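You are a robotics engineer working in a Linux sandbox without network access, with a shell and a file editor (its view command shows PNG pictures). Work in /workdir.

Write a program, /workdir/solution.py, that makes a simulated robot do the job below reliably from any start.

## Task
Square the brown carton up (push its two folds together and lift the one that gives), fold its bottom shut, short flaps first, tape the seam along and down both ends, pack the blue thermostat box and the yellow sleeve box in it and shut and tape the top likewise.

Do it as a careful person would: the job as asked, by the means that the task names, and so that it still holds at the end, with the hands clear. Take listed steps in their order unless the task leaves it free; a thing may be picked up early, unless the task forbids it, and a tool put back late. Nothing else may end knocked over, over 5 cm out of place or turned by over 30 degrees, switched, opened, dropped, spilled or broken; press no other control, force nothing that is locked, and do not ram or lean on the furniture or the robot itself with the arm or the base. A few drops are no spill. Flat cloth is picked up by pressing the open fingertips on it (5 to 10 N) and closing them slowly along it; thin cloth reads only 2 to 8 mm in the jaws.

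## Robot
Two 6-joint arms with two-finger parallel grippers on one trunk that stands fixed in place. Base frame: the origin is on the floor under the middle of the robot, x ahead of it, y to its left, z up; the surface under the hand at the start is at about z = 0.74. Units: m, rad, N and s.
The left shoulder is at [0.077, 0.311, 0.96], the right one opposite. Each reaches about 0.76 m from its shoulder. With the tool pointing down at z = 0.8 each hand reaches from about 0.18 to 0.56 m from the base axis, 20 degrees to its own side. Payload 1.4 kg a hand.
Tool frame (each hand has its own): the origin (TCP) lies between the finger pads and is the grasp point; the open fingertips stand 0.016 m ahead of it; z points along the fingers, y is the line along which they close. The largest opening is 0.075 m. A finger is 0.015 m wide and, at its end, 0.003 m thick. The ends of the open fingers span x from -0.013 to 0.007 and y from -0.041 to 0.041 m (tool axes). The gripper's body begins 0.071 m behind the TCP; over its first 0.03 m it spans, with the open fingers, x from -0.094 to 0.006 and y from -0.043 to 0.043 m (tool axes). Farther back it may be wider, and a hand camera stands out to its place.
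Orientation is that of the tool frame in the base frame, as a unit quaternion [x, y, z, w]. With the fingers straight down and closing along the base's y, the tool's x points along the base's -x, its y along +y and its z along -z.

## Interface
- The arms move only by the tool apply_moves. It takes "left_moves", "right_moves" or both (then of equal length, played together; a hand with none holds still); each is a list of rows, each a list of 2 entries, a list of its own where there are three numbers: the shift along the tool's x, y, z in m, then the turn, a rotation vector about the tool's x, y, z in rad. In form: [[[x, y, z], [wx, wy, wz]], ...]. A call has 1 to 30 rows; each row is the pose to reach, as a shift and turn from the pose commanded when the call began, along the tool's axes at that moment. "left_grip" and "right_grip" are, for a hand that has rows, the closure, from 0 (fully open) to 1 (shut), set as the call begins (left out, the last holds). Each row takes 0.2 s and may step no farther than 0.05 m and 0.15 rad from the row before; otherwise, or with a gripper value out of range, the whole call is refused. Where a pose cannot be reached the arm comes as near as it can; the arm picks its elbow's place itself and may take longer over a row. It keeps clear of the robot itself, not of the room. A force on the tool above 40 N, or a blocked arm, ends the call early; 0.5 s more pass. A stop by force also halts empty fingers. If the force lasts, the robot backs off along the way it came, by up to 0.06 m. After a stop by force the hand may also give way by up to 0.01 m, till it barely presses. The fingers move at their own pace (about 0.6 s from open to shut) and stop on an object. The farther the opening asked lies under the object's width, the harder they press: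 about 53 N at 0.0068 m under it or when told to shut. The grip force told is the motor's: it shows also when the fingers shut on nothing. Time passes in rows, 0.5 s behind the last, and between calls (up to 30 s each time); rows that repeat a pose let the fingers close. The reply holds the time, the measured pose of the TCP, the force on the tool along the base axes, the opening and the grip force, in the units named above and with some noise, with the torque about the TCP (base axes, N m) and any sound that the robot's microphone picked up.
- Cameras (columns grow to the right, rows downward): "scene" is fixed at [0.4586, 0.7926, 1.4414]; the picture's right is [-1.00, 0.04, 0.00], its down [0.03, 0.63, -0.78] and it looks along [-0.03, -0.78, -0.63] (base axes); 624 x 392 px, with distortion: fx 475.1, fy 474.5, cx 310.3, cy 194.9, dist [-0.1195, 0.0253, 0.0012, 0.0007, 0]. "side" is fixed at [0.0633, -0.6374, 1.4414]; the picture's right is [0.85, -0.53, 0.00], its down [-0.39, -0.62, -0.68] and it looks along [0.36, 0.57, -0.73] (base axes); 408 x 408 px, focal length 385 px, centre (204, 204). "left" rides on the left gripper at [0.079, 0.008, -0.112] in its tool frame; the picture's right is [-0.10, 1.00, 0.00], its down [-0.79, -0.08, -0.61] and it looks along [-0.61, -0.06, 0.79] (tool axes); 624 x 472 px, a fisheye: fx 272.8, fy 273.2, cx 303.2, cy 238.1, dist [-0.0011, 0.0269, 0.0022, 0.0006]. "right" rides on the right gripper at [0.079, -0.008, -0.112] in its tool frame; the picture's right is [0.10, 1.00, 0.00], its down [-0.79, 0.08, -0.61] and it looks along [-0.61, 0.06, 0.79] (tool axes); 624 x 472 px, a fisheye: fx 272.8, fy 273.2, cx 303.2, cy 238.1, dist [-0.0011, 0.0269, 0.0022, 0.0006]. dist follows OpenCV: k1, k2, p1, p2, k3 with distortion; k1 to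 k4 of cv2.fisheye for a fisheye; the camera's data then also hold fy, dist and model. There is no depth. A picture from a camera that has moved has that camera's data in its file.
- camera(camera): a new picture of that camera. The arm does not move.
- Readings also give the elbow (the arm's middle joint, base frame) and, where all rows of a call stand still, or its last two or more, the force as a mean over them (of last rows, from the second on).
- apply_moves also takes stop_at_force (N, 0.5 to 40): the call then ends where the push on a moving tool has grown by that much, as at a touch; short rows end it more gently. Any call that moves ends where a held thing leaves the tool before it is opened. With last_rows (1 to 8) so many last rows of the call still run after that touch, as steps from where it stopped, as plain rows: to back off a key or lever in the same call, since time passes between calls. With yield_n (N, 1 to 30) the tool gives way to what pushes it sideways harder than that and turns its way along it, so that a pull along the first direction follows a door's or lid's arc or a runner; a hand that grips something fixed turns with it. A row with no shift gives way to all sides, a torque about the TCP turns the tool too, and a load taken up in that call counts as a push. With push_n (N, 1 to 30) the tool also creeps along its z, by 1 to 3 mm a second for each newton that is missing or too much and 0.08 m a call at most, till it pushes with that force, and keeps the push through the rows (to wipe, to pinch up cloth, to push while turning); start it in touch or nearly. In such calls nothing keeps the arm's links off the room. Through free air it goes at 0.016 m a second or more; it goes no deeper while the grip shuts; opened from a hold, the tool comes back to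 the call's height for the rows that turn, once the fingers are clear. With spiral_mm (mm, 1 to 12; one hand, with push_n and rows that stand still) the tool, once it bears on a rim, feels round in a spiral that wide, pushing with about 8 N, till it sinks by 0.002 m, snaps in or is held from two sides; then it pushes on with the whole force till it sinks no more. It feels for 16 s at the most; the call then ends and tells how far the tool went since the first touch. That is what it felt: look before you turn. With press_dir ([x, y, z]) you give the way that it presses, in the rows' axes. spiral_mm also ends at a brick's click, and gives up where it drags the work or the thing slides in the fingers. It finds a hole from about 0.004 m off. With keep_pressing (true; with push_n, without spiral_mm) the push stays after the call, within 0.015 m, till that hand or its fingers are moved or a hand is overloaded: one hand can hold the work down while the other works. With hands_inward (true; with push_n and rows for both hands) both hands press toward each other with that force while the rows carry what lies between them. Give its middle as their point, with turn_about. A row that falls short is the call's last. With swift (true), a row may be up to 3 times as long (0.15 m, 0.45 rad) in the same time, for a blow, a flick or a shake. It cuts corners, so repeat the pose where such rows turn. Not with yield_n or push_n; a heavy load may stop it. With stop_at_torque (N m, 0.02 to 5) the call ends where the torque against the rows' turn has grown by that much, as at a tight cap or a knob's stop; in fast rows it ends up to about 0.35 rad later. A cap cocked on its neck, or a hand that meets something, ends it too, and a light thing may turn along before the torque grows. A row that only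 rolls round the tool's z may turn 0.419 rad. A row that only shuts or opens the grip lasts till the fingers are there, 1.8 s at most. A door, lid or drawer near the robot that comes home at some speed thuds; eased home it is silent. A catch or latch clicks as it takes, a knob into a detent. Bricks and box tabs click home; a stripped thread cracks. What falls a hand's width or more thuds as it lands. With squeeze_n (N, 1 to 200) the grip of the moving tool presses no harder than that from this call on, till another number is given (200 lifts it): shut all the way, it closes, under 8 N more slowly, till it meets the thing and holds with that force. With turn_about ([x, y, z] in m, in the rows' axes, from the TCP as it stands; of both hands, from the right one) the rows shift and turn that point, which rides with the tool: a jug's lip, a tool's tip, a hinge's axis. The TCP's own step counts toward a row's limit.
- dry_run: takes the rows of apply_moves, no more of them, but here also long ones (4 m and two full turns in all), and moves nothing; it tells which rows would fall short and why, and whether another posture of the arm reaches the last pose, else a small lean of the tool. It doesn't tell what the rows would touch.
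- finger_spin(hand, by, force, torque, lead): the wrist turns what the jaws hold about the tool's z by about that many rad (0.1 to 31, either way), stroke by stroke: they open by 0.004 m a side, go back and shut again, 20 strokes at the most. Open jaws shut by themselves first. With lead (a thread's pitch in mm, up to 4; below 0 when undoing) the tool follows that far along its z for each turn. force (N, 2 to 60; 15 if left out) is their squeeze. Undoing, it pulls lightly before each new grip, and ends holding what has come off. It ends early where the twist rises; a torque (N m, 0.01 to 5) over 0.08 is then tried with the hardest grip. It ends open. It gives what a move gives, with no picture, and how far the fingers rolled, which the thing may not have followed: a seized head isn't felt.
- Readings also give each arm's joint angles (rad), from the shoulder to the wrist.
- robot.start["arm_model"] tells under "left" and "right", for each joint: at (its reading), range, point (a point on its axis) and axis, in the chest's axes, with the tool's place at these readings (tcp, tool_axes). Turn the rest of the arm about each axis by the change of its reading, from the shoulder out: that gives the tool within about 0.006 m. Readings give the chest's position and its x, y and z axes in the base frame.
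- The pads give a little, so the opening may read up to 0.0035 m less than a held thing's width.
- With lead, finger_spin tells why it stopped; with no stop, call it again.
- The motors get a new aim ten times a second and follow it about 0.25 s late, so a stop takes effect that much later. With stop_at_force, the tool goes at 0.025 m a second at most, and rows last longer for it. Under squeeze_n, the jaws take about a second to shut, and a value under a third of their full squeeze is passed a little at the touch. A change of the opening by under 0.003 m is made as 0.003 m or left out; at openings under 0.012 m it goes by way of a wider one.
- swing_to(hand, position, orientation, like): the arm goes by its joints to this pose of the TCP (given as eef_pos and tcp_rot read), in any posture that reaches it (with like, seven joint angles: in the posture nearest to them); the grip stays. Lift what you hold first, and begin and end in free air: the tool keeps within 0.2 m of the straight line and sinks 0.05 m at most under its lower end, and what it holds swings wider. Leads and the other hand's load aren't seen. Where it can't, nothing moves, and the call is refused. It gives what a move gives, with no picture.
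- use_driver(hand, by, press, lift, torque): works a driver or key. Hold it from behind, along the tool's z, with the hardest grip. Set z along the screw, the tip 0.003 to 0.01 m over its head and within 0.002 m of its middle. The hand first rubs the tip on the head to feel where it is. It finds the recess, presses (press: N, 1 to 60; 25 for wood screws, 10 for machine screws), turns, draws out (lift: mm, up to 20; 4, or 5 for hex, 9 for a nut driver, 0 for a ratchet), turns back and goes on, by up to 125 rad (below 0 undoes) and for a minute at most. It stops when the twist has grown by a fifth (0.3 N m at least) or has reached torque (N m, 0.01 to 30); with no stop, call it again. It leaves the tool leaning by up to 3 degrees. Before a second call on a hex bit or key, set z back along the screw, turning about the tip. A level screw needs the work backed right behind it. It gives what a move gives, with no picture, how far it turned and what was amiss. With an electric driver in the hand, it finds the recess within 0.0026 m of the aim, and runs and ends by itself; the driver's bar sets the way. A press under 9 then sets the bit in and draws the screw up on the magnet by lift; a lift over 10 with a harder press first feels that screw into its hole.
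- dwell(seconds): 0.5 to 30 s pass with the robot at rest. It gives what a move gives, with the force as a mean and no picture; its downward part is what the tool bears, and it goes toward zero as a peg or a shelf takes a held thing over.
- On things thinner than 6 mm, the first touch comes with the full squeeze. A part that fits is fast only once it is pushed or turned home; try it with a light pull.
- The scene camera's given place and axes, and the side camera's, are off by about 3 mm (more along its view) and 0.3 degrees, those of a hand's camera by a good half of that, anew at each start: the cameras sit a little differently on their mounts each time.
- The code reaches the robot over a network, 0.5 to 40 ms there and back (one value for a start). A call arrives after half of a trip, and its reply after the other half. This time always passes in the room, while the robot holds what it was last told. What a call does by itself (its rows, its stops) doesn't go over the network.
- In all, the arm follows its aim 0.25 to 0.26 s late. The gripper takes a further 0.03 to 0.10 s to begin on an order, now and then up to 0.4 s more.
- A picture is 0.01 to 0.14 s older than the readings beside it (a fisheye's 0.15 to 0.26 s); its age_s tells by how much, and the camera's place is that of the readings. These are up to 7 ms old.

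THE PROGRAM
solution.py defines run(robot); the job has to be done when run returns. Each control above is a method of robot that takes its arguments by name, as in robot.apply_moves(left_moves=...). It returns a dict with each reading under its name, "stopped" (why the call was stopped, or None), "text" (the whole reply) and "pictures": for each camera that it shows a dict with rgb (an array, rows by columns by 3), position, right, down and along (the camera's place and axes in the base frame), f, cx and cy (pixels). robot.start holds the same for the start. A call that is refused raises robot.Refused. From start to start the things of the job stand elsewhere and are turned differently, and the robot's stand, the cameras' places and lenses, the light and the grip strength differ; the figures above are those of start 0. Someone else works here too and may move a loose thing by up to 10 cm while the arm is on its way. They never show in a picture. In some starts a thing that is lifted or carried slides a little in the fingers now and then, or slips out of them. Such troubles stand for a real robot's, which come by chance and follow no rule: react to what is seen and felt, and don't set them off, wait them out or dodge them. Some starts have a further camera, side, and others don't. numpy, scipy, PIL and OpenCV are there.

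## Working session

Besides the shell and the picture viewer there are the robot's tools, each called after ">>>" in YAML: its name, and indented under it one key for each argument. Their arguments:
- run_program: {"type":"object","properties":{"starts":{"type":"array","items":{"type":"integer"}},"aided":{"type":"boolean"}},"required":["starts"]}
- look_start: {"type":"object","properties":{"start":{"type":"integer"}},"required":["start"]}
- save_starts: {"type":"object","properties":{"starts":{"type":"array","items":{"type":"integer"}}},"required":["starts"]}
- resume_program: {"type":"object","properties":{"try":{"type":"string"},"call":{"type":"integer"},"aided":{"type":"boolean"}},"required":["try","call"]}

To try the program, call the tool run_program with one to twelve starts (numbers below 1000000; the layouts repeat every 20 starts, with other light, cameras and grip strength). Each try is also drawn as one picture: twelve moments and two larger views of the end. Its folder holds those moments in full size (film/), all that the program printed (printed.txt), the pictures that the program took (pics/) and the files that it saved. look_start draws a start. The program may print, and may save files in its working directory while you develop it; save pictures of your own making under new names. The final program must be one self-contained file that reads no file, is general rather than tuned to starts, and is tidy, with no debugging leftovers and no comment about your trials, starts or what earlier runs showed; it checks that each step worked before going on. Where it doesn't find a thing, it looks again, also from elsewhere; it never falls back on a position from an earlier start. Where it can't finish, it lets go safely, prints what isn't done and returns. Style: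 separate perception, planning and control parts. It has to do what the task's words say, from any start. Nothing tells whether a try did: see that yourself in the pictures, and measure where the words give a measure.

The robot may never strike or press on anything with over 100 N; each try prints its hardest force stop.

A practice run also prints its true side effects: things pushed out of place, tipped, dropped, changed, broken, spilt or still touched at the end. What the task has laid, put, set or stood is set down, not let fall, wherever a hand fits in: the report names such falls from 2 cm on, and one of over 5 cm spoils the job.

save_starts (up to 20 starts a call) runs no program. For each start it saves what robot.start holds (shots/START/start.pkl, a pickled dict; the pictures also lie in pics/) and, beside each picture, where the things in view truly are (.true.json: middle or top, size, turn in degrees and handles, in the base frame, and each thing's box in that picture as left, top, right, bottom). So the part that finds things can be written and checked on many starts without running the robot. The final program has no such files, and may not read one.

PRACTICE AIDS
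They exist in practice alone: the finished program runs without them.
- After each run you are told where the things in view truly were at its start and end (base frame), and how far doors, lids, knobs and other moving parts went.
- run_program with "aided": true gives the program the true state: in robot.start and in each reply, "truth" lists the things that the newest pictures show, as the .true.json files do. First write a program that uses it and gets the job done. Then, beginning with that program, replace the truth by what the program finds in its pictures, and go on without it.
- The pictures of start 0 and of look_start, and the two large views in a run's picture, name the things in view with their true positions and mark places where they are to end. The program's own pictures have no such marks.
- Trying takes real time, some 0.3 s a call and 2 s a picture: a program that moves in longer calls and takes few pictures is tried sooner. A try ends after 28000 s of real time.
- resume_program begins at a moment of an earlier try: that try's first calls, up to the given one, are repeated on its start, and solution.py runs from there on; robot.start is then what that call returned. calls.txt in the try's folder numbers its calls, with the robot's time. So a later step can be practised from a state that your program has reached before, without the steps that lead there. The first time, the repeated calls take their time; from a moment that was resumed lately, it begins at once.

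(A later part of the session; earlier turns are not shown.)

>>> run_program:
  starts: [1,2,3,5]
  aided: true

```text
start 1: the program ran to its end; ended at 399 s after 247 calls; force stops 0; side effects: none; picture: runs/070_start1/film.png
truly, at the start (base frame, m): brown carton middle [0.388, -0.181, 0.742], turned -112.0 degrees; blue thermostat box middle [0.28, 0.009, 0.76], turned 9.0 degrees; brown carton inside top [0.347, -0.165, 0.818], turned -112.0 degrees; yellow sleeve box middle [0.542, 0.053, 0.76], turned -23.0 degrees; brown carton front bottom flap middle [0.306, -0.148, 0.742], turned to 0.0 degrees (shut 90.0, open 0.0); brown carton back bottom flap middle [0.25, -0.288, 0.751], turned to 0.0 degrees (shut 90.0, open 0.0); brown carton left bottom flap middle [0.32, -0.122, 0.748], turned to 0.0 degrees (shut 90.0, open 0.0); brown carton back wall middle [0.333, -0.32, 0.751], turned to 178.0 degrees (shut 90.0, open 0.0); brown carton left wall middle [0.399, -0.153, 0.748], turned to 2.0 degrees (shut 90.0, open 0.0); brown carton right bottom flap middle [0.243, -0.317, 0.744], turned to -0.0 degrees (shut 90.0, open 0.0); brown carton right wall middle [0.322, -0.349, 0.744], turned to 2.0 degrees (shut 90.0, open 0.0); brown carton front top flap middle [0.471, -0.214, 0.742], turned to 0.0 degrees (shut 90.0, open 0.0); brown carton left top flap middle [0.478, -0.184, 0.748], turned to 0.0 degrees (shut 90.0, open 0.0); brown carton back top flap middle [0.415, -0.353, 0.751], turned to 0.0 degrees (shut 90.0, open 0.0); brown carton right top flap middle [0.401, -0.38, 0.744], turned to -0.0 degrees (shut 90.0, open 0.0); leaflet middle [0.713, -0.307, 0.873], turned -95.0 degrees
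truly, at the end (base frame, m): brown carton middle [0.457, 0.027, 0.895], turned -72.0 degrees; blue thermostat box middle [0.335, 0.204, 0.76], turned 1.0 degrees; yellow sleeve box middle [0.494, 0.206, 0.76], turned 0.0 degrees; brown carton front top flap middle [0.373, -0.001, 0.894], turned to 1.5 degrees (shut 90.0, open 0.0); brown carton left top flap middle [0.349, 0.132, 0.817], turned to -53.1 degrees (shut 90.0, open 0.0); brown carton left wall middle [0.424, 0.125, 0.818], turned to 87.3 degrees (shut 90.0, open 0.0); brown carton right top flap middle [0.411, -0.105, 0.819], turned to -1.0 degrees (shut 90.0, open 0.0); brown carton front bottom flap middle [0.541, 0.055, 0.895], turned to 0.2 degrees (shut 90.0, open 0.0); brown carton left bottom flap middle [0.504, 0.126, 0.819], turned to 39.3 degrees (shut 90.0, open 0.0); brown carton right wall middle [0.491, -0.078, 0.818], turned to 87.3 degrees (shut 90.0, open 0.0); brown carton back top flap middle [0.377, -0.007, 0.756], turned to 22.3 degrees (shut 90.0, open 0.0); brown carton right bottom flap middle [0.546, -0.026, 0.817], turned to 56.4 degrees (shut 90.0, open 0.0); brown carton back wall middle [0.459, 0.02, 0.742], turned to 92.7 degrees (shut 90.0, open 0.0); brown carton back bottom flap middle [0.543, 0.048, 0.742], turned to 0.7 degrees (shut 90.0, open 0.0)
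truly, parts that move: brown carton front bottom flap turns from 90 (shut) to 0 (open) degrees: 0 at the start, -10.9 to 5.7 on the way, 0.2 at the end; brown carton back bottom flap turns from 90 (shut) to 0 (open) degrees: 0 at the start, -23.2 to 9.2 on the way, 0.7 at the end; brown carton left bottom flap turns from 90 (shut) to 0 (open) degrees: 0 at the start, 0 to 96.9 on the way, 39.3 at the end; brown carton back wall turns from 90 (shut) to 0 (open) degrees: 178 at the start, 48.1 to 178 on the way, 92.7 at the end; brown carton left wall turns from 90 (shut) to 0 (open) degrees: 2 at the start, 2 to 131.9 on the way, 87.3 at the end; brown carton right bottom flap turns from 90 (shut) to 0 (open) degrees: -0 at the start, -1.5 to 99.2 on the way, 56.4 at the end; brown carton right wall turns from 90 (shut) to 0 (open) degrees: 2 at the start, 2 to 131.9 on the way, 87.3 at the end; brown carton front top flap turns from 90 (shut) to 0 (open) degrees: 0 at the start, 0 to 12.6 on the way, 1.5 at the end
failed in fold_flaps Trouble('the carton is not to be seen')

start 2: the program ran to its end; ended at 307 s after 203 calls; force stops 0; side effects: none; picture: runs/070_start2/film.png
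truly, at the start (base frame, m): brown carton middle [0.476, -0.274, 0.742], turned -94.0 degrees; blue thermostat box middle [0.399, -0.067, 0.76], turned 34.0 degrees; brown carton inside top [0.432, -0.271, 0.818], turned -94.0 degrees; yellow sleeve box middle [0.58, 0.017, 0.76], turned 80.0 degrees; brown carton left bottom flap middle [0.393, -0.239, 0.748], turned to 0.0 degrees (shut 90.0, open 0.0); brown carton front bottom flap middle [0.387, -0.268, 0.742], turned to 0.0 degrees (shut 90.0, open 0.0); brown carton back bottom flap middle [0.378, -0.418, 0.751], turned to 0.0 degrees (shut 90.0, open 0.0); brown carton left wall middle [0.478, -0.244, 0.748], turned to 2.0 degrees (shut 90.0, open 0.0); brown carton back wall middle [0.466, -0.424, 0.751], turned to 178.0 degrees (shut 90.0, open 0.0); brown carton left top flap middle [0.563, -0.249, 0.748], turned to 0.0 degrees (shut 90.0, open 0.0); brown carton front top flap middle [0.565, -0.28, 0.742], turned to 0.0 degrees (shut 90.0, open 0.0); brown carton back top flap middle [0.555, -0.429, 0.751], turned to 0.0 degrees (shut 90.0, open 0.0)
truly, at the end (base frame, m): brown carton middle [0.307, -0.045, 0.866], turned -49.0 degrees; blue thermostat box middle [0.336, 0.205, 0.76], turned 0.0 degrees; brown carton inside top [0.365, 0.006, 0.911], turned -49.0 degrees; yellow sleeve box middle [0.496, 0.205, 0.76], turned 1.0 degrees; brown carton left bottom flap middle [0.313, 0.048, 0.951], turned to 1.5 degrees (shut 90.0, open 0.0); brown carton right bottom flap middle [0.452, -0.112, 0.951], turned to 1.2 degrees (shut 90.0, open 0.0); brown carton right wall middle [0.452, -0.113, 0.866], turned to 57.7 degrees (shut 90.0, open 0.0); brown carton left wall middle [0.313, 0.049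, 0.866], turned to 57.7 degrees (shut 90.0, open 0.0); brown carton front bottom flap middle [0.307, -0.045, 0.955], turned to -0.4 degrees (shut 90.0, open 0.0); brown carton back bottom flap middle [0.458, -0.019, 0.955], turned to 0.7 degrees (shut 90.0, open 0.0); brown carton back wall middle [0.458, -0.019, 0.866], turned to 122.3 degrees (shut 90.0, open 0.0); brown carton right top flap middle [0.452, -0.112, 0.782], turned to 1.3 degrees (shut 90.0, open 0.0); brown carton left top flap middle [0.313, 0.05, 0.782], turned to -1.4 degrees (shut 90.0, open 0.0); brown carton front top flap middle [0.308, -0.044, 0.778], turned to 1.2 degrees (shut 90.0, open 0.0); brown carton back top flap middle [0.458, -0.019, 0.778], turned to 0.8 degrees (shut 90.0, open 0.0); leaflet middle [0.756, -0.336, 0.873], turned -101.0 degrees
truly, parts that move: brown carton left bottom flap turns from 90 (shut) to 0 (open) degrees: 0 at the start, 0 to 7.6 on the way, 1.5 at the end; brown carton front bottom flap turns from 90 (shut) to 0 (open) degrees: 0 at the start, -0.4 to 0.1 on the way, -0.4 at the end; brown carton back bottom flap turns from 90 (shut) to 0 (open) degrees: 0 at the start, -20.8 to 9.9 on the way, 0.7 at the end; brown carton left wall turns from 90 (shut) to 0 (open) degrees: 2 at the start, 2 to 114.9 on the way, 57.7 at the end; brown carton back wall turns from 90 (shut) to 0 (open) degrees: 178 at the start, 65.1 to 178 on the way, 122.3 at the end; brown carton left top flap turns from 90 (shut) to 0 (open) degrees: 0 at the start, -6.5 to 0.5 on the way, -1.4 at the end; brown carton front top flap turns from 90 (shut) to 0 (open) degrees: 0 at the start, 0 to 13.2 on the way, 1.2 at the end; brown carton back top flap turns from 90 (shut) to 0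 (open) degrees: 0 at the start, 0 to 1 on the way, 0.8 at the end
failed in crease_short_flaps Trouble('the arms have no room to fold the far flap')

start 3: the program ran to its end; ended at 285 s after 183 calls; force stops 0; side effects: none; picture: runs/070_start3/film.png
truly, at the start (base frame, m): brown carton middle [0.402, -0.27, 0.742], turned -87.0 degrees; blue thermostat box middle [0.558, -0.058, 0.76], turned -14.0 degrees; brown carton inside top [0.358, -0.273, 0.818], turned -87.0 degrees; yellow sleeve box middle [0.393, -0.032, 0.76], turned 112.0 degrees; brown carton front bottom flap middle [0.314, -0.275, 0.742], turned to 0.0 degrees (shut 90.0, open 0.0); brown carton left bottom flap middle [0.316, -0.245, 0.748], turned to 0.0 degrees (shut 90.0, open 0.0); brown carton back bottom flap middle [0.322, -0.425, 0.751], turned to 0.0 degrees (shut 90.0, open 0.0); brown carton left wall middle [0.401, -0.24, 0.748], turned to 2.0 degrees (shut 90.0, open 0.0); brown carton back wall middle [0.411, -0.42, 0.751], turned to 178.0 degrees (shut 90.0, open 0.0); brown carton right wall middle [0.413, -0.45, 0.744], turned to 2.0 degrees (shut 90.0, open 0.0); brown carton left top flap middle [0.486, -0.235, 0.748], turned to 0.0 degrees (shut 90.0, open 0.0); brown carton front top flap middle [0.491, -0.265, 0.742], turned to 0.0 degrees (shut 90.0, open 0.0); brown carton back top flap middle [0.5, -0.415, 0.751], turned to 0.0 degrees (shut 90.0, open 0.0)
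truly, at the end (base frame, m): brown carton middle [0.302, 0.013, 0.866], turned -151.0 degrees; blue thermostat box middle [0.49, 0.204, 0.76], turned 0.0 degrees; brown carton inside top [0.339, -0.054, 0.911], turned -151.0 degrees; yellow sleeve box middle [0.336, 0.203, 0.76], turned -179.0 degrees; brown carton back bottom flap middle [0.368, -0.127, 0.955], turned to -1.5 degrees (shut 90.0, open 0.0); brown carton back wall middle [0.368, -0.126, 0.866], turned to 93.8 degrees (shut 90.0, open 0.0); brown carton left bottom flap middle [0.408, -0.014, 0.944], turned to 36.9 degrees (shut 90.0, open 0.0); brown carton right bottom flap middle [0.271, -0.094, 0.934], turned to 57.7 degrees (shut 90.0, open 0.0); brown carton front bottom flap middle [0.3, 0.017, 0.955], turned to -5.7 degrees (shut 90.0, open 0.0); brown carton left wall middle [0.429, -0.005, 0.866], turned to 86.2 degrees (shut 90.0, open 0.0); brown carton right wall middle [0.242, -0.108, 0.866], turned to 86.2 degrees (shut 90.0, open 0.0); brown carton back top flap middle [0.366, -0.123, 0.778], turned to 4.3 degrees (shut 90.0, open 0.0); brown carton left top flap middle [0.428, -0.005, 0.781], turned to 0.7 degrees (shut 90.0, open 0.0); brown carton right top flap middle [0.242, -0.107, 0.782], turned to 1.4 degrees (shut 90.0, open 0.0); brown carton front top flap middle [0.302, 0.013, 0.778], turned to 0.8 degrees (shut 90.0, open 0.0)
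truly, parts that move: brown carton front bottom flap turns from 90 (shut) to 0 (open) degrees: 0 at the start, -11.6 to 5.2 on the way, -5.7 at the end; brown carton left bottom flap turns from 90 (shut) to 0 (open) degrees: 0 at the start, 0 to 101.6 on the way, 36.9 at the end; brown carton back bottom flap turns from 90 (shut) to 0 (open) degrees: 0 at the start, -22.3 to 11.3 on the way, -1.5 at the end; brown carton left wall turns from 90 (shut) to 0 (open) degrees: 2 at the start, 2 to 133.6 on the way, 86.2 at the end; brown carton back wall turns from 90 (shut) to 0 (open) degrees: 178 at the start, 46.4 to 178 on the way, 93.8 at the end; brown carton right wall turns from 90 (shut) to 0 (open) degrees: 2 at the start, 2 to 133.6 on the way, 86.2 at the end; brown carton left top flap turns from 90 (shut) to 0 (open) degrees: 0 at the start, -3.3 to 0.8 on the way, 0.7 at the end; brown carton front top flap turns from 90 (shut) to 0 (open) degrees: 0 at the start, 0 to 7.1 on the way, 0.8 at the end
failed in fold_flaps Trouble('the arms have no room to fold the short flaps')

start 5: the program ran to its end; ended at 632 s after 387 calls; force stops 0; side effects: carton right top is still touched; picture: runs/070_start5/film.png
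truly, at the start (base frame, m): brown carton middle [0.305, -0.254, 0.742], turned -86.0 degrees; blue thermostat box middle [0.45, -0.064, 0.76], turned 109.0 degrees; brown carton inside top [0.261, -0.257, 0.818], turned -86.0 degrees; yellow sleeve box middle [0.444, 0.124, 0.76], turned 3.0 degrees; brown carton left bottom flap middle [0.218, -0.23, 0.748], turned to 0.0 degrees (shut 90.0, open 0.0); brown carton front bottom flap middle [0.217, -0.26, 0.742], turned to 0.0 degrees (shut 90.0, open 0.0); brown carton left wall middle [0.303, -0.224, 0.748], turned to 2.0 degrees (shut 90.0, open 0.0); brown carton back bottom flap middle [0.228, -0.41, 0.751], turned to 0.0 degrees (shut 90.0, open 0.0); brown carton back wall middle [0.316, -0.403, 0.751], turned to 178.0 degrees (shut 90.0, open 0.0); brown carton left top flap middle [0.388, -0.217, 0.748], turned to 0.0 degrees (shut 90.0, open 0.0); brown carton front top flap middle [0.394, -0.247, 0.742], turned to 0.0 degrees (shut 90.0, open 0.0); brown carton right bottom flap middle [0.234, -0.439, 0.744], turned to -0.0 degrees (shut 90.0, open 0.0); brown carton right wall middle [0.318, -0.433, 0.744], turned to 2.0 degrees (shut 90.0, open 0.0); brown carton back top flap middle [0.405, -0.397, 0.751], turned to 0.0 degrees (shut 90.0, open 0.0); brown carton right top flap middle [0.403, -0.427, 0.744], turned to -0.0 degrees (shut 90.0, open 0.0); red tape gun middle [0.374, -0.629, 0.769], turned 21.0 degrees
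truly, at the end (base frame, m): brown carton middle [0.524, -0.358, 0.792], turned -64.0 degrees; blue thermostat box middle [0.457, -0.395, 0.767], turned 116.0 degrees; yellow sleeve box middle [0.455, -0.392, 0.807], turned -64.0 degrees; brown carton right top flap middle [0.485, -0.454, 0.846], turned to 80.0 degrees (shut 90.0, open 0.0); brown carton back top flap middle [0.386, -0.425, 0.881], turned to 0.9 degrees (shut 90.0, open 0.0); brown carton front top flap middle [0.525, -0.358, 0.881], turned to -1.5 degrees (shut 90.0, open 0.0); brown carton right wall middle [0.501, -0.488, 0.792], turned to 89.7 degrees (shut 90.0, open 0.0); brown carton back wall middle [0.386, -0.425, 0.792], turned to 90.3 degrees (shut 90.0, open 0.0); brown carton left top flap middle [0.422, -0.323, 0.862], turned to 53.1 degrees (shut 90.0, open 0.0); brown carton right bottom flap middle [0.484, -0.454, 0.745], turned to 89.7 degrees (shut 90.0, open 0.0); brown carton back bottom flap middle [0.42, -0.409, 0.742], turned to 90.0 degrees (shut 90.0, open 0.0); brown carton front bottom flap middle [0.489, -0.375, 0.742], turned to 90.0 degrees (shut 90.0, open 0.0); brown carton left wall middle [0.408, -0.295, 0.792], turned to 89.7 degrees (shut 90.0, open 0.0); red tape gun middle [0.37, -0.635, 0.769], turned 20.0 degrees; leaflet middle [0.673, -0.281, 0.873], turned -92.0 degrees
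truly, parts that move: brown carton left bottom flap turns from 90 (shut) to 0 (open) degrees: 0 at the start, 0 to 103.6 on the way, 89.7 at the end; brown carton front bottom flap turns from 90 (shut) to 0 (open) degrees: 0 at the start, -12.4 to 90.3 on the way, 90 at the end; brown carton left wall turns from 90 (shut) to 0 (open) degrees: 2 at the start, 2 to 132 on the way, 89.7 at the end; brown carton back bottom flap turns from 90 (shut) to 0 (open) degrees: 0 at the start, -22.2 to 90.3 on the way, 90 at the end; brown carton back wall turns from 90 (shut) to 0 (open) degrees: 178 at the start, 48 to 178 on the way, 90.3 at the end; brown carton left top flap turns from 90 (shut) to 0 (open) degrees: 0 at the start, -1.2 to 96.8 on the way, 53.1 at the end; brown carton front top flap turns from 90 (shut) to 0 (open) degrees: 0 at the start, -1.5 to 4.3 on the way, -1.5 at the end; brown carton right bottom flap turns from 90 (shut) to 0 (open) degrees: -0 at the start, -3.5 to 107.8 on the way, 89.7 at the end
failed in fold_flaps Trouble('the arms have no room to take the carton between them')
```

```bash
cd /workdir && for r in 1 3; do echo "#### $r"; W=200 dev/lg 070_start$r 7 | head -34; done
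```

```text
#### 1
== step 7 crease_short_flaps at call 125 t=203 real=208
choose crease the short flaps  0.021
 [126] t=207 r [ 0.374 -0.21   0.979] e[-2.  0. -1.] 0.3d F[5. 1. 2.] w0.000
 [127] t=211 l [0.332 0.058 0.98 ] e[-1. -1.  1.] 0.6d F[-3.  5. -2.] w0.000
# [130] fit22 carton q=0.84 sc38/38 le91/124 ri91/99 x=0.355 y=-0.077 yaw=13 near=0 left=1 far=2 right=-2 sway=-0 wall=86 sd1.8  n[ 2  1 -1] f[2 1 0] l[2 2 0] r[ 1  1 -1] | lw=86
choose crease the short flaps  0.025
 [131] t=218 l [ 0.329 -0.017  0.964] e[ 0. -0.  1.] 0.3d F[0. 0. 0.] w0.000 r [ 0.363 -0.141  0.961] e[ 0. -0. -1.] 0.2d F[-1. -0. -2.] w0.000
 [132] t=220 l [0.327 0.002 0.985] e[-1. -1.  2.] 0.5d F[-2.  4. -2.] w0.000 r [ 0.368 -0.159  0.982] e[ 0.  0. -1.] 0.5d F[4. 1. 2.] w0.000
# [135] fit23 carton q=0.92 sc39/39 le90/104 ri98/105 x=0.353 y=-0.078 yaw=12 near=-1 left=54 far=-3 right=51 sway=0 wall=87 sd1.9  n[1 1 0] f[ 0  0 -1] l[ 1  1 -1] r[0 0 0] | lbf=53 lw=87 rbf=50
== step 8 fold_flaps at call 135 t=220 real=225
choose fold the short flaps  0.009
 [136] t=223 l [0.34  0.016 0.978] e[-1.  1. -1.] 0.3d F[ 2. -4.  2.] w0.000
 [137] t=228 r [ 0.389 -0.169  0.981] e[-1. -2. -2.] 0.5d F[-3.  1. -0.] w0.000
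# [140] fit24 carton q=0.91 sc46/46 le97/103 ri123/142 x=0.353 y=-0.077 yaw=12 near=-1 left=54 far=-3 right=52 sway=0 wall=87 sd2.0  n[1 2 0] f[ 0  0 -1] l[ 1  1 -1] r[0 0 0] | lbf=53 lw=87 rbf=50
choose fold the short flaps  0.009
 [141] t=235 l [0.335 0.016 0.922] e[ 1. -4.  2.] 1.3d F[ 1. -1.  1.] w0.000 r [ 0.358 -0.042  0.917] e[2. 4. 4.] 2.0d F[4. 0. 5.] w0.000
 [142] t=238 l [0.334 0.065 0.991] e[  6. -17.  18.] 5.8d F[ 2. -6.  5.] w0.000 r [ 0.355 -0.032  0.917] e[1. 4. 5.] 1.8d F[-1.  0.  2.] w0.000
T [143] bar [0.262, -0.028, 0.867] -79.0 90 lbf=26 lw=88 rbf=96 rw=88
choose fold the near flap  0.024
 [144] t=243 l [0.257 0.044 0.998] e[10. -2. 11.] 3.3d F[3. 0. 4.] w0.075
# [146] fit25 carton q=0.97 sc34/34 le86/90 x=0.320 y=-0.003 yaw=16 near=-10 left=37 far=-1 right=52 sway=-0 wall=88 sd3.1  n[-3  0 -1] f[-3 -1 -2] l[-2 -1 -2] r[-5 -1 -2] | fbf=-11 lbf=38 lw=87 rbf=9
choose fold the near flap  0.013
 [147] t=246 l [0.197 0.109 0.986] e[-0. -1.  0.] 0.4d F[ 0. -2.  0.] w0.075
# [149] fit26 carton q=0.98 sc34/34 le77/79 x=0.311 y=-0.006 yaw=18 near=0 left=38 far=-0 right=52 sway=1 wall=88 sd3.8  n[-1  1  0] f[-1  0 -1] l[ 0  1 -1] r[-3  0 -1] | lbf=38 lw=87 rbf=97
choose fold the near flap  0.012
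 [150] t=249 l [0.209 0.062 0.971] e[-1.  1.  0.] 0.6d F[1. 2. 2.] w0.075
 [151] t=251 l [0.21  0.061 0.97 ] e[ 0.  1. -0.] 0.3d F[-2.  0.  0.] w0.003
 [152] t=254 l [0.263 0.066 0.977] e[21. -5. 19.] 15.2d F[-7.  6. 16.] w0.008
 [153] t=256 r [ 0.378 -0.099  1.035] e[ 0. -0. -2.] 0.4d F[-4.  1. -3.] w0.000
 [154] t=260 l [0.286 0.073 0.945] e[25. -4. 24.] 25.1d F[ 7.  9. 34.] w0.006
T [155] down [0.249, -0.048, 0.906] -75.0 132 btf=46 fbf=6 ftf=10 lbf=39 ltf=-100 lw=93 rbf=99 rw=93
 [156] t=262 l [0.259 0.067 0.969] e[13. -6. 15.] 9.4d F[ 4. -0.  3.] w0.003
choose fold the far flap  0.024
 [157] t=264 r [ 0.42  -0.115  0.992] e[-0. -1. -1.] 0.5d F[-2.  1.  0.] w0.075
#### 3
== step 7 crease_short_flaps at call 122 t=197 real=203
choose crease the short flaps  0.028
 [123] t=201 r [ 0.368 -0.214  0.977] e[-1.  1. -1.] 0.5d F[3. 0. 2.] w0.000
 [124] t=205 l [0.325 0.055 0.979] e[ 0. -0.  0.] 0.9d F[ 0.  1. -0.] w0.000
# [127] fit22 carton q=0.87 sc22/22 le90/112 ri82/89 x=0.352 y=-0.079 yaw=13 near=1 left=-0 far=1 right=-3 sway=0 wall=87 sd1.8  n[3 3 0] f[ 3  1 -1] l[ 3  2 -1] r[ 3  2 -1] | lw=88
choose crease the short flaps  0.024
 [128] t=212 l [ 0.33  -0.016  0.972] e[ 1. -0.  0.] 0.8d F[-4.  4. -2.] w0.000 r [ 0.362 -0.145  0.97 ] e[-0.  1. -1.] 0.6d F[-1. -2. -2.] w0.000
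 [129] t=213 l [0.328 0.001 0.984] e[1. 0. 1.] 0.6d F[ 1. -2.  1.] w0.000 r [ 0.367 -0.16   0.982] e[ 0.  2. -1.] 0.4d F[-2. -2. -2.] w0.000
# [132] fit23 carton q=0.94 sc26/26 le96/109 ri99/101 x=0.352 y=-0.080 yaw=13 near=-1 left=53 far=-3 right=51 sway=0 wall=87 sd1.9  n[1 2 0] f[ 2  1 -1] l[ 1  1 -1] r[ 1  1 -1] | lbf=53 lw=87 rbf=50
== step 8 fold_flaps at call 132 t=213 real=220
choose fold the short flaps  0.018
 [133] t=216 l [0.337 0.012 0.979] e[-2.  1. -1.] 0.3d F[ 3. -3.  2.] w0.000
 [134] t=222 r [ 0.389 -0.171  0.981] e[-0. -1. -1.] 0.8d F[ 0. -0.  1.] w0.000
# [137] fit24 carton q=0.90 sc34/34 le98/105 ri119/139 x=0.352 y=-0.082 yaw=13 near=-1 left=53 far=-3 right=51 sway=0 wall=87 sd2.1  n[1 0 0] f[ 2 -1 -1] l[ 2 -1 -1] r[ 1 -1 -1] | lbf=53 lw=87 rbf=50
choose fold the short flaps  0.018
 [138] t=228 l [0.333 0.011 0.914] e[ 2. -6.  2.] 1.9d F[-1. -1. -2.] w0.000 r [ 0.356 -0.047  0.919] e[1. 4. 6.] 1.9d F[0. 1. 3.] w0.000
 [139] t=232 l [0.332 0.062 0.988] e[  6. -15.  14.] 5.1d F[ 2. -4.  5.] w0.000 r [ 0.352 -0.038  0.918] e[-0.  3.  5.] 1.8d F[ 0. -2.  5.] w0.000
T [140] bar [0.26, -0.035, 0.866] -78.0 90 lbf=20 lw=89 rbf=97 rw=89
choose fold the near flap  0.025
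 [141] t=236 l [0.258 0.037 1.   ] e[13. -3. 11.] 4.2d F[ 6. -2.  4.] w0.075
# [143] fit25 carton q=0.63 sc21/24 le50/89 x=0.329 y=-0.009 yaw=16 near=-10 left=53 far=-2 right=51 sway=-3 wall=88 sd4.1  n[ 2 -5 -4] f[ 0 -2 -2] l[-1 -4 -4] r[ 2 -2 -4] | fbf=-12 lbf=27 lw=87 rbf=9
choose fold the near flap  0.014
 [144] t=240 l [0.202 0.102 0.984] e[ 2. -0.  2.] 0.7d F[1. 1. 2.] w0.075
# [146] fit26 carton q=0.74 sc32/36 le57/85 x=0.325 y=-0.010 yaw=18 near=0 left=53 far=-1 right=51 sway=0 wall=86 sd4.2  n[1 1 0] f[ 1 -3 -1] l[ 1 -1 -1] r[ 1 -1  0] | lbf=27 lw=87 rbf=97
choose fold the near flap  0.016
 [147] t=242 l [0.221 0.061 0.969] e[-2.  1. -1.] 0.6d F[-1.  2.  1.] w0.075
 [148] t=244 l [0.223 0.061 0.97 ] e[-1.  1. -0.] 0.2d F[-2. -1.  2.] w0.003
 [149] t=247 l [0.271 0.064 0.974] e[16. -5. 15.] 14.6d F[-9.  7. 11.] w0.009
!! retry the near flap has jammed or slipped out of the fingers
 [150] t=248 l [0.278 0.064 0.979] e[ 7. -0.  5.] 7.2d F[-8. 12.  7.] w0.005
 [151] t=249 r [ 0.371 -0.039  0.919] e[ 6. -0.  2.] 1.7d F[ 2. -5.  7.] w0.000
 [152] t=250 r [ 0.372 -0.058  0.951] e[-1.  1. -3.] 0.4d F[-0.  1. -3.] w0.000
 [153] t=252 r [ 0.375 -0.076  0.984] e[ 0.  1. -1.] 0.4d F[-6. -0. -2.] w0.000
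 [154] t=254 l [0.275 0.064 0.975] e[ 4. -0.  2.] 1.8d F[-1.  1.  2.] w0.030
```

```bash
cd /workdir && for r in 5; do echo "#### $r"; W=200 dev/lg 070_start$r 8 | sed -n '5,10p';  W=200 dev/lg 070_start$r 12 | head -32; done; W=200 dev/lg 070_start2 5 '^T|^#|!!|TEXT|==|lean|lag' | head -40
```

```text
#### 5
# [147] fit26 carton q=0.92 sc43/43 le99/104 ri124/143 x=0.354 y=-0.084 yaw=13 near=-2 left=54 far=-3 right=52 sway=1 wall=87 sd2.0  n[ 0 -1  0] f[-1 -2 -1] l[-1 -1 -1] r[ 0 -2 -1] | lbf=52 lw=87 rbf=
choose fold the short flaps  0.018
 [148] t=233 l [0.335 0.011 0.914] e[ 3. -4.  3.] 1.3d F[-0. -1. -0.] w0.000 r [ 0.36  -0.049  0.92 ] e[2. 4. 7.] 1.9d F[ 1. -1.  4.] w0.000
 [149] t=236 l [0.335 0.062 0.986] e[  6. -14.  13.] 5.0d F[ 2. -5.  4.] w0.000 r [ 0.355 -0.039  0.919] e[-1.  4.  6.] 1.8d F[-4. -1.  3.] w0.000
T [150] bar [0.263, -0.028, 0.867] -80.0 90 lbf=21 lw=87 rbf=97 rw=87
choose fold the near flap  0.025
== step 12 fold_flaps at call 334 t=564 real=650
choose fold the short flaps  0.017
 [335] t=569 l [0.322 0.124 0.904] e[-0.  0. -3.] 0.6d F[ 4. -2.  0.] w0.000
 [336] t=576 r [ 0.422 -0.146  0.902] e[-0. -5. -3.] 1.0d F[-6. -0.  0.] w0.000
 [337] t=577 r [ 0.422 -0.146  0.902] e[-1. -5. -3.] 1.1d F[-5. -0.  1.] w0.000
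# [340] fit56 carton q=0.88 sc40/40 le71/90 ri63/67 x=0.358 y=-0.009 yaw=20 near=2 left=5 far=0 right=0 sd1.9  f[-3  0  0] n[-2 -1  0] l[-3 -1  0] r[-1 -1  0] | bbf=90 fbf=90 lbf=90 lw=90 rbf=90
choose fold the short flaps  0.017
 [341] t=583 l [0.334 0.074 0.846] e[ 12. -14.  13.] 5.4d F[ 1. -1.  6.] w0.000 r [0.359 0.017 0.855] e[-2. -3. -2.] 0.7d F[-2. -2.  0.] w0.000
 [342] t=588 l [0.313 0.146 0.9  ] e[ 2.  0. -0.] 0.7d F[ 3. -2. -1.] w0.000 r [0.357 0.026 0.843] e[ 5. -5.  6.] 0.7d F[ 3. -8. 18.] w0.000
T [343] bar [0.427, 0.03, 0.792] -70.0 90 bbf=90 fbf=90 lbf=90 ltf=53 lw=90 rbf=90 rtf=98 rw=90
choose fold the near flap  0.011
 [344] t=593 l [0.241 0.095 0.916] e[-1.  0. -2.] 0.4d F[0. 1. 2.] w0.075
# [346] fit57 carton q=0.96 sc56/56 le85/91 x=0.355 y=0.005 yaw=19 near=2 left=53 far=0 sd2.5  f[0 0 0] n[-1  1  0] l[1 1 0] r[-1  1  0] | bbf=90 fbf=90 lbf=90 ltf=53 lw=90 rbf=90 rtf=98
!! retry a short flap has sprung up again
 [347] t=594 l [0.239 0.096 0.913] e[-1.  0. -3.] 0.1d F[-1. -0.  2.] w0.075
 [348] t=595 r [0.358 0.025 0.845] e[ 2. -1.  2.] 0.2d F[-4. -4. 10.] w0.000
 [349] t=596 r [0.364 0.006 0.875] e[-1. -1. -4.] 0.4d F[-1.  1. -3.] w0.000
choose fold the short flaps  0.015
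 [350] t=601 l [0.332 0.094 0.906] e[-1. -1. -1.] 1.4d F[-3.  4. -0.] w0.000
 [351] t=603 r [ 0.39  -0.051  0.884] e[ 1. -0.  1.] 1.1d F[-5.  0.  2.] w0.000
# [354] fit58 carton q=0.86 sc52/52 le57/87 ri123/132 x=0.371 y=-0.037 yaw=18 near=2 left=52 far=-0 sd1.8  f[-1 -3  0] n[-1 -3  0] l[-1 -3  0] r[-1 -3  0] | bbf=90 fbf=90 lbf=90 ltf=53 lw=90 rbf=90 rt
choose fold the short flaps  0.017
 [355] t=605 l [0.349 0.054 0.907] e[-1.  0. -0.] 0.3d F[-3.  2.  0.] w0.000
 [356] t=607 r [ 0.403 -0.094  0.884] e[-2.  1.  1.] 0.4d F[-5.  1.  2.] w0.000
# [359] fit59 carton q=0.86 sc55/55 le57/84 ri119/129 x=0.384 y=-0.076 yaw=15 near=2 left=55 far=-0 sd1.8  f[-1 -2  0] n[ 0 -3  0] l[-1 -3  0] r[ 0 -2  0] | bbf=90 fbf=90 lbf=90 ltf=53 lw=90 rbf=90 rt
choose fold the short flaps  0.017
 [360] t=608 l [0.37  0.015 0.905] e[ 1.  2. -0.] 0.8d F[-1.  2.  1.] w0.000
 [361] t=610 r [ 0.413 -0.132  0.885] e[-2.  2.  2.] 0.3d F[ 0.  3. -1.] w0.000
# [364] fit60 carton q=0.85 sc51/51 le57/82 ri114/128 x=0.394 y=-0.113 yaw=12 near=2 left=55 far=-0 sd1.8  f[ 0 -3  0] n[-1 -3  0] l[-1 -3  0] r[ 0 -3  0] | bbf=90 fbf=90 lbf=90 ltf=53 lw=90 rbf=90 rt
choose fold the short flaps  0.017
 [365] t=612 l [ 0.386 -0.021  0.906] e[3. 2. 0.] 1.2d F[-3.  4.  0.] w0.000
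 [366] t=613 r [ 0.421 -0.172  0.886] e[-2.  1.  3.] 0.1d F[-1.  2.  0.] w0.000
== step 5 square_up at call 95 t=163 real=150
# [100] fit19 carton q=0.99 sc26/26 le73/74 ri125/126 x=0.434 y=-0.160 yaw=-16 sd1.9  n[-3 -1  0] f[-2 -2  0] l[-3 -1  0] | 
# [106] fit20 carton q=1.00 sc26/26 le74/74 ri137/138 x=0.434 y=-0.156 yaw=-17 sd1.6  n[-1 -1  0] f[-1 -1  0] l[-2 -1  0] | 
# [111] fit21 carton q=0.99 sc37/37 le65/65 ri73/74 x=0.434 y=-0.154 yaw=-17 sd2.1  n[-1  1  0] f[-2  1  0] l[-1  1  0] r[-2  2  0] | 
lag {'left': -0.0046245341244287586, 'right': 0.0011982007897718416}
T [117] half [0.459, -0.081, 0.742] -106.0 0 lw=37 rw=37
# [120] fit22 carton q=0.87 sc33/34 le63/71 ri67/82 x=0.438 y=-0.139 yaw=-17 wall=36 sd2.0  n[-4  0  0] f[-4 -1 -2] l[-4  0 -1] r[-4  0 -1] | lw=37
T [123] far [0.463, -0.076, 0.752] -107.0 4 lw=115 rw=115
# [128] fit23 carton q=0.93 sc45/45 le73/83 ri75/80 x=0.453 y=-0.114 yaw=-17 wall=57 sd1.8  n[3 2 0] f[3 3 1] l[3 2 1] r[2 3 1] | lw=57
== step 6 stand_bottom_up at call 128 t=205 real=201
# [131] fit24 carton q=0.97 sc40/41 ri79/82 x=0.451 y=-0.114 yaw=-17 wall=58 sd2.6  n[1 1 0] f[1 3 2] l[1 2 1] r[0 3 1] | lw=57
T [137] stood [0.322, 0.029, 0.866] -82.0 90 bbf=10 ftf=3 lw=44 rbf=-5 rw=44
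# [141] fit25 carton q=0.78 sc32/41 le97/107 ri98/143 x=0.375 y=-0.022 yaw=9 near=-0 left=-1 far=2 right=-3 sway=-2 wall=50 sd1.9  n[-3  3 -3] f[-3  1  0] l[-3  2 -1] r[-3  2 -1] | bbf=10 lw=51
# [145] fit26 carton q=0.86 sc31/39 le108/116 ri108/131 x=0.379 y=-0.023 yaw=9 near=-0 left=-1 far=6 right=-4 sway=-1 wall=50 sd1.9  n[ 1  2 -2] f[ 1  0 -1] l[ 1  1 -1] r[ 1  2 -1] | bbf=10 lw=51
T [147] pushed 96 [0.291, -0.092, 0.866] -81.0 90 bbf=10 lw=92 rw=92
# [151] fit27 carton q=0.94 sc25/34 le113/115 ri136/144 x=0.366 y=-0.076 yaw=9 near=-1 left=-0 far=8 right=-5 sway=-0 wall=91 sd1.8  n[ 0  3 -1] f[0 1 0] l[-2  2 -1] r[ 0  2 -1] | bbf=10 lw=92
T [154] free [0.282, -0.083, 0.866] -73.0 90 lw=74 rw=74
== step 7 crease_short_flaps at call 154 t=245 real=255
# [159] fit28 carton q=0.83 sc13/13 le99/132 ri97/106 x=0.361 y=-0.080 yaw=18 near=1 left=-2 far=-1 right=-4 sway=0 wall=74 sd1.8  n[2 0 0] f[ 3 -1 -1] l[ 2 -2 -1] r[3 0 0] | lw=74
# [164] fit29 carton q=0.83 sc17/18 le56/71 ri75/89 x=0.360 y=-0.080 yaw=17 near=3 left=-0 far=-1 right=-5 sway=0 wall=74 sd2.4  n[2 0 0] f[ 2 -1 -1] l[ 2 -1 -1] r[2 0 0] | lw=74
# [167] fit30 carton q=0.96 sc21/21 ri89/94 x=0.366 y=-0.062 yaw=24 near=1 left=-0 far=-0 right=-0 sway=0 wall=65 sd3.1  n[0 1 0] f[ 0 -2 -1] l[ 0  0 -1] r[0 0 0] | lw=66
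# [170] fit31 carton q=0.92 sc21/21 ri99/109 x=0.366 y=-0.061 yaw=25 near=1 left=-0 far=-0 right=1 sway=-0 wall=65 sd3.0  n[-1  1 -1] f[-1  0  0] l[-2  0  0] r[ 0  1 -1] | lw=66
!! retry the far flap is not between the fingers
# [182] fit32 carton q=0.91 sc24/24 le46/52 ri67/74 x=0.363 y=-0.052 yaw=26 near=1 left=1 far=1 right=0 sway=0 wall=71 sd2.2  n[3 0 0] f[ 2  0 -1] l[ 2  0 -1] r[3 1 0] | lw=71
# [185] fit33 carton q=0.91 sc27/28 ri90/100 x=0.382 y=-0.032 yaw=41 near=-1 left=1 far=-2 right=0 sway=-1 wall=58 sd3.0  n[-1  1 -1] f[ 0 -2  0] l[1 0 0] r[-1 -1 -1] | lw=58
!! retry the arms have no room to fold the far flap
# [193] fit34 carton q=0.80 sc21/22 le84/128 ri98/103 x=0.384 y=-0.032 yaw=42 near=-1 left=1 far=-1 right=0 sway=0 wall=57 sd1.8  n[1 1 0] f[ 1  0 -1] l[ 1  0 -1] r[2 1 0] | lw=58
!! retry the arms have no room to fold the far flap
# [200] fit35 carton q=0.87 sc20/21 le104/134 ri101/105 x=0.384 y=-0.031 yaw=42 near=-1 left=1 far=-1 right=1 sway=0 wall=57 sd1.8  n[2 1 0] f[ 2  0 -1] l[ 1  0 -1] r[2 1 0] | lw=58
!! retry the arms have no room to fold the far flap
!! Trouble('the arms have no room to fold the far flap') 
```

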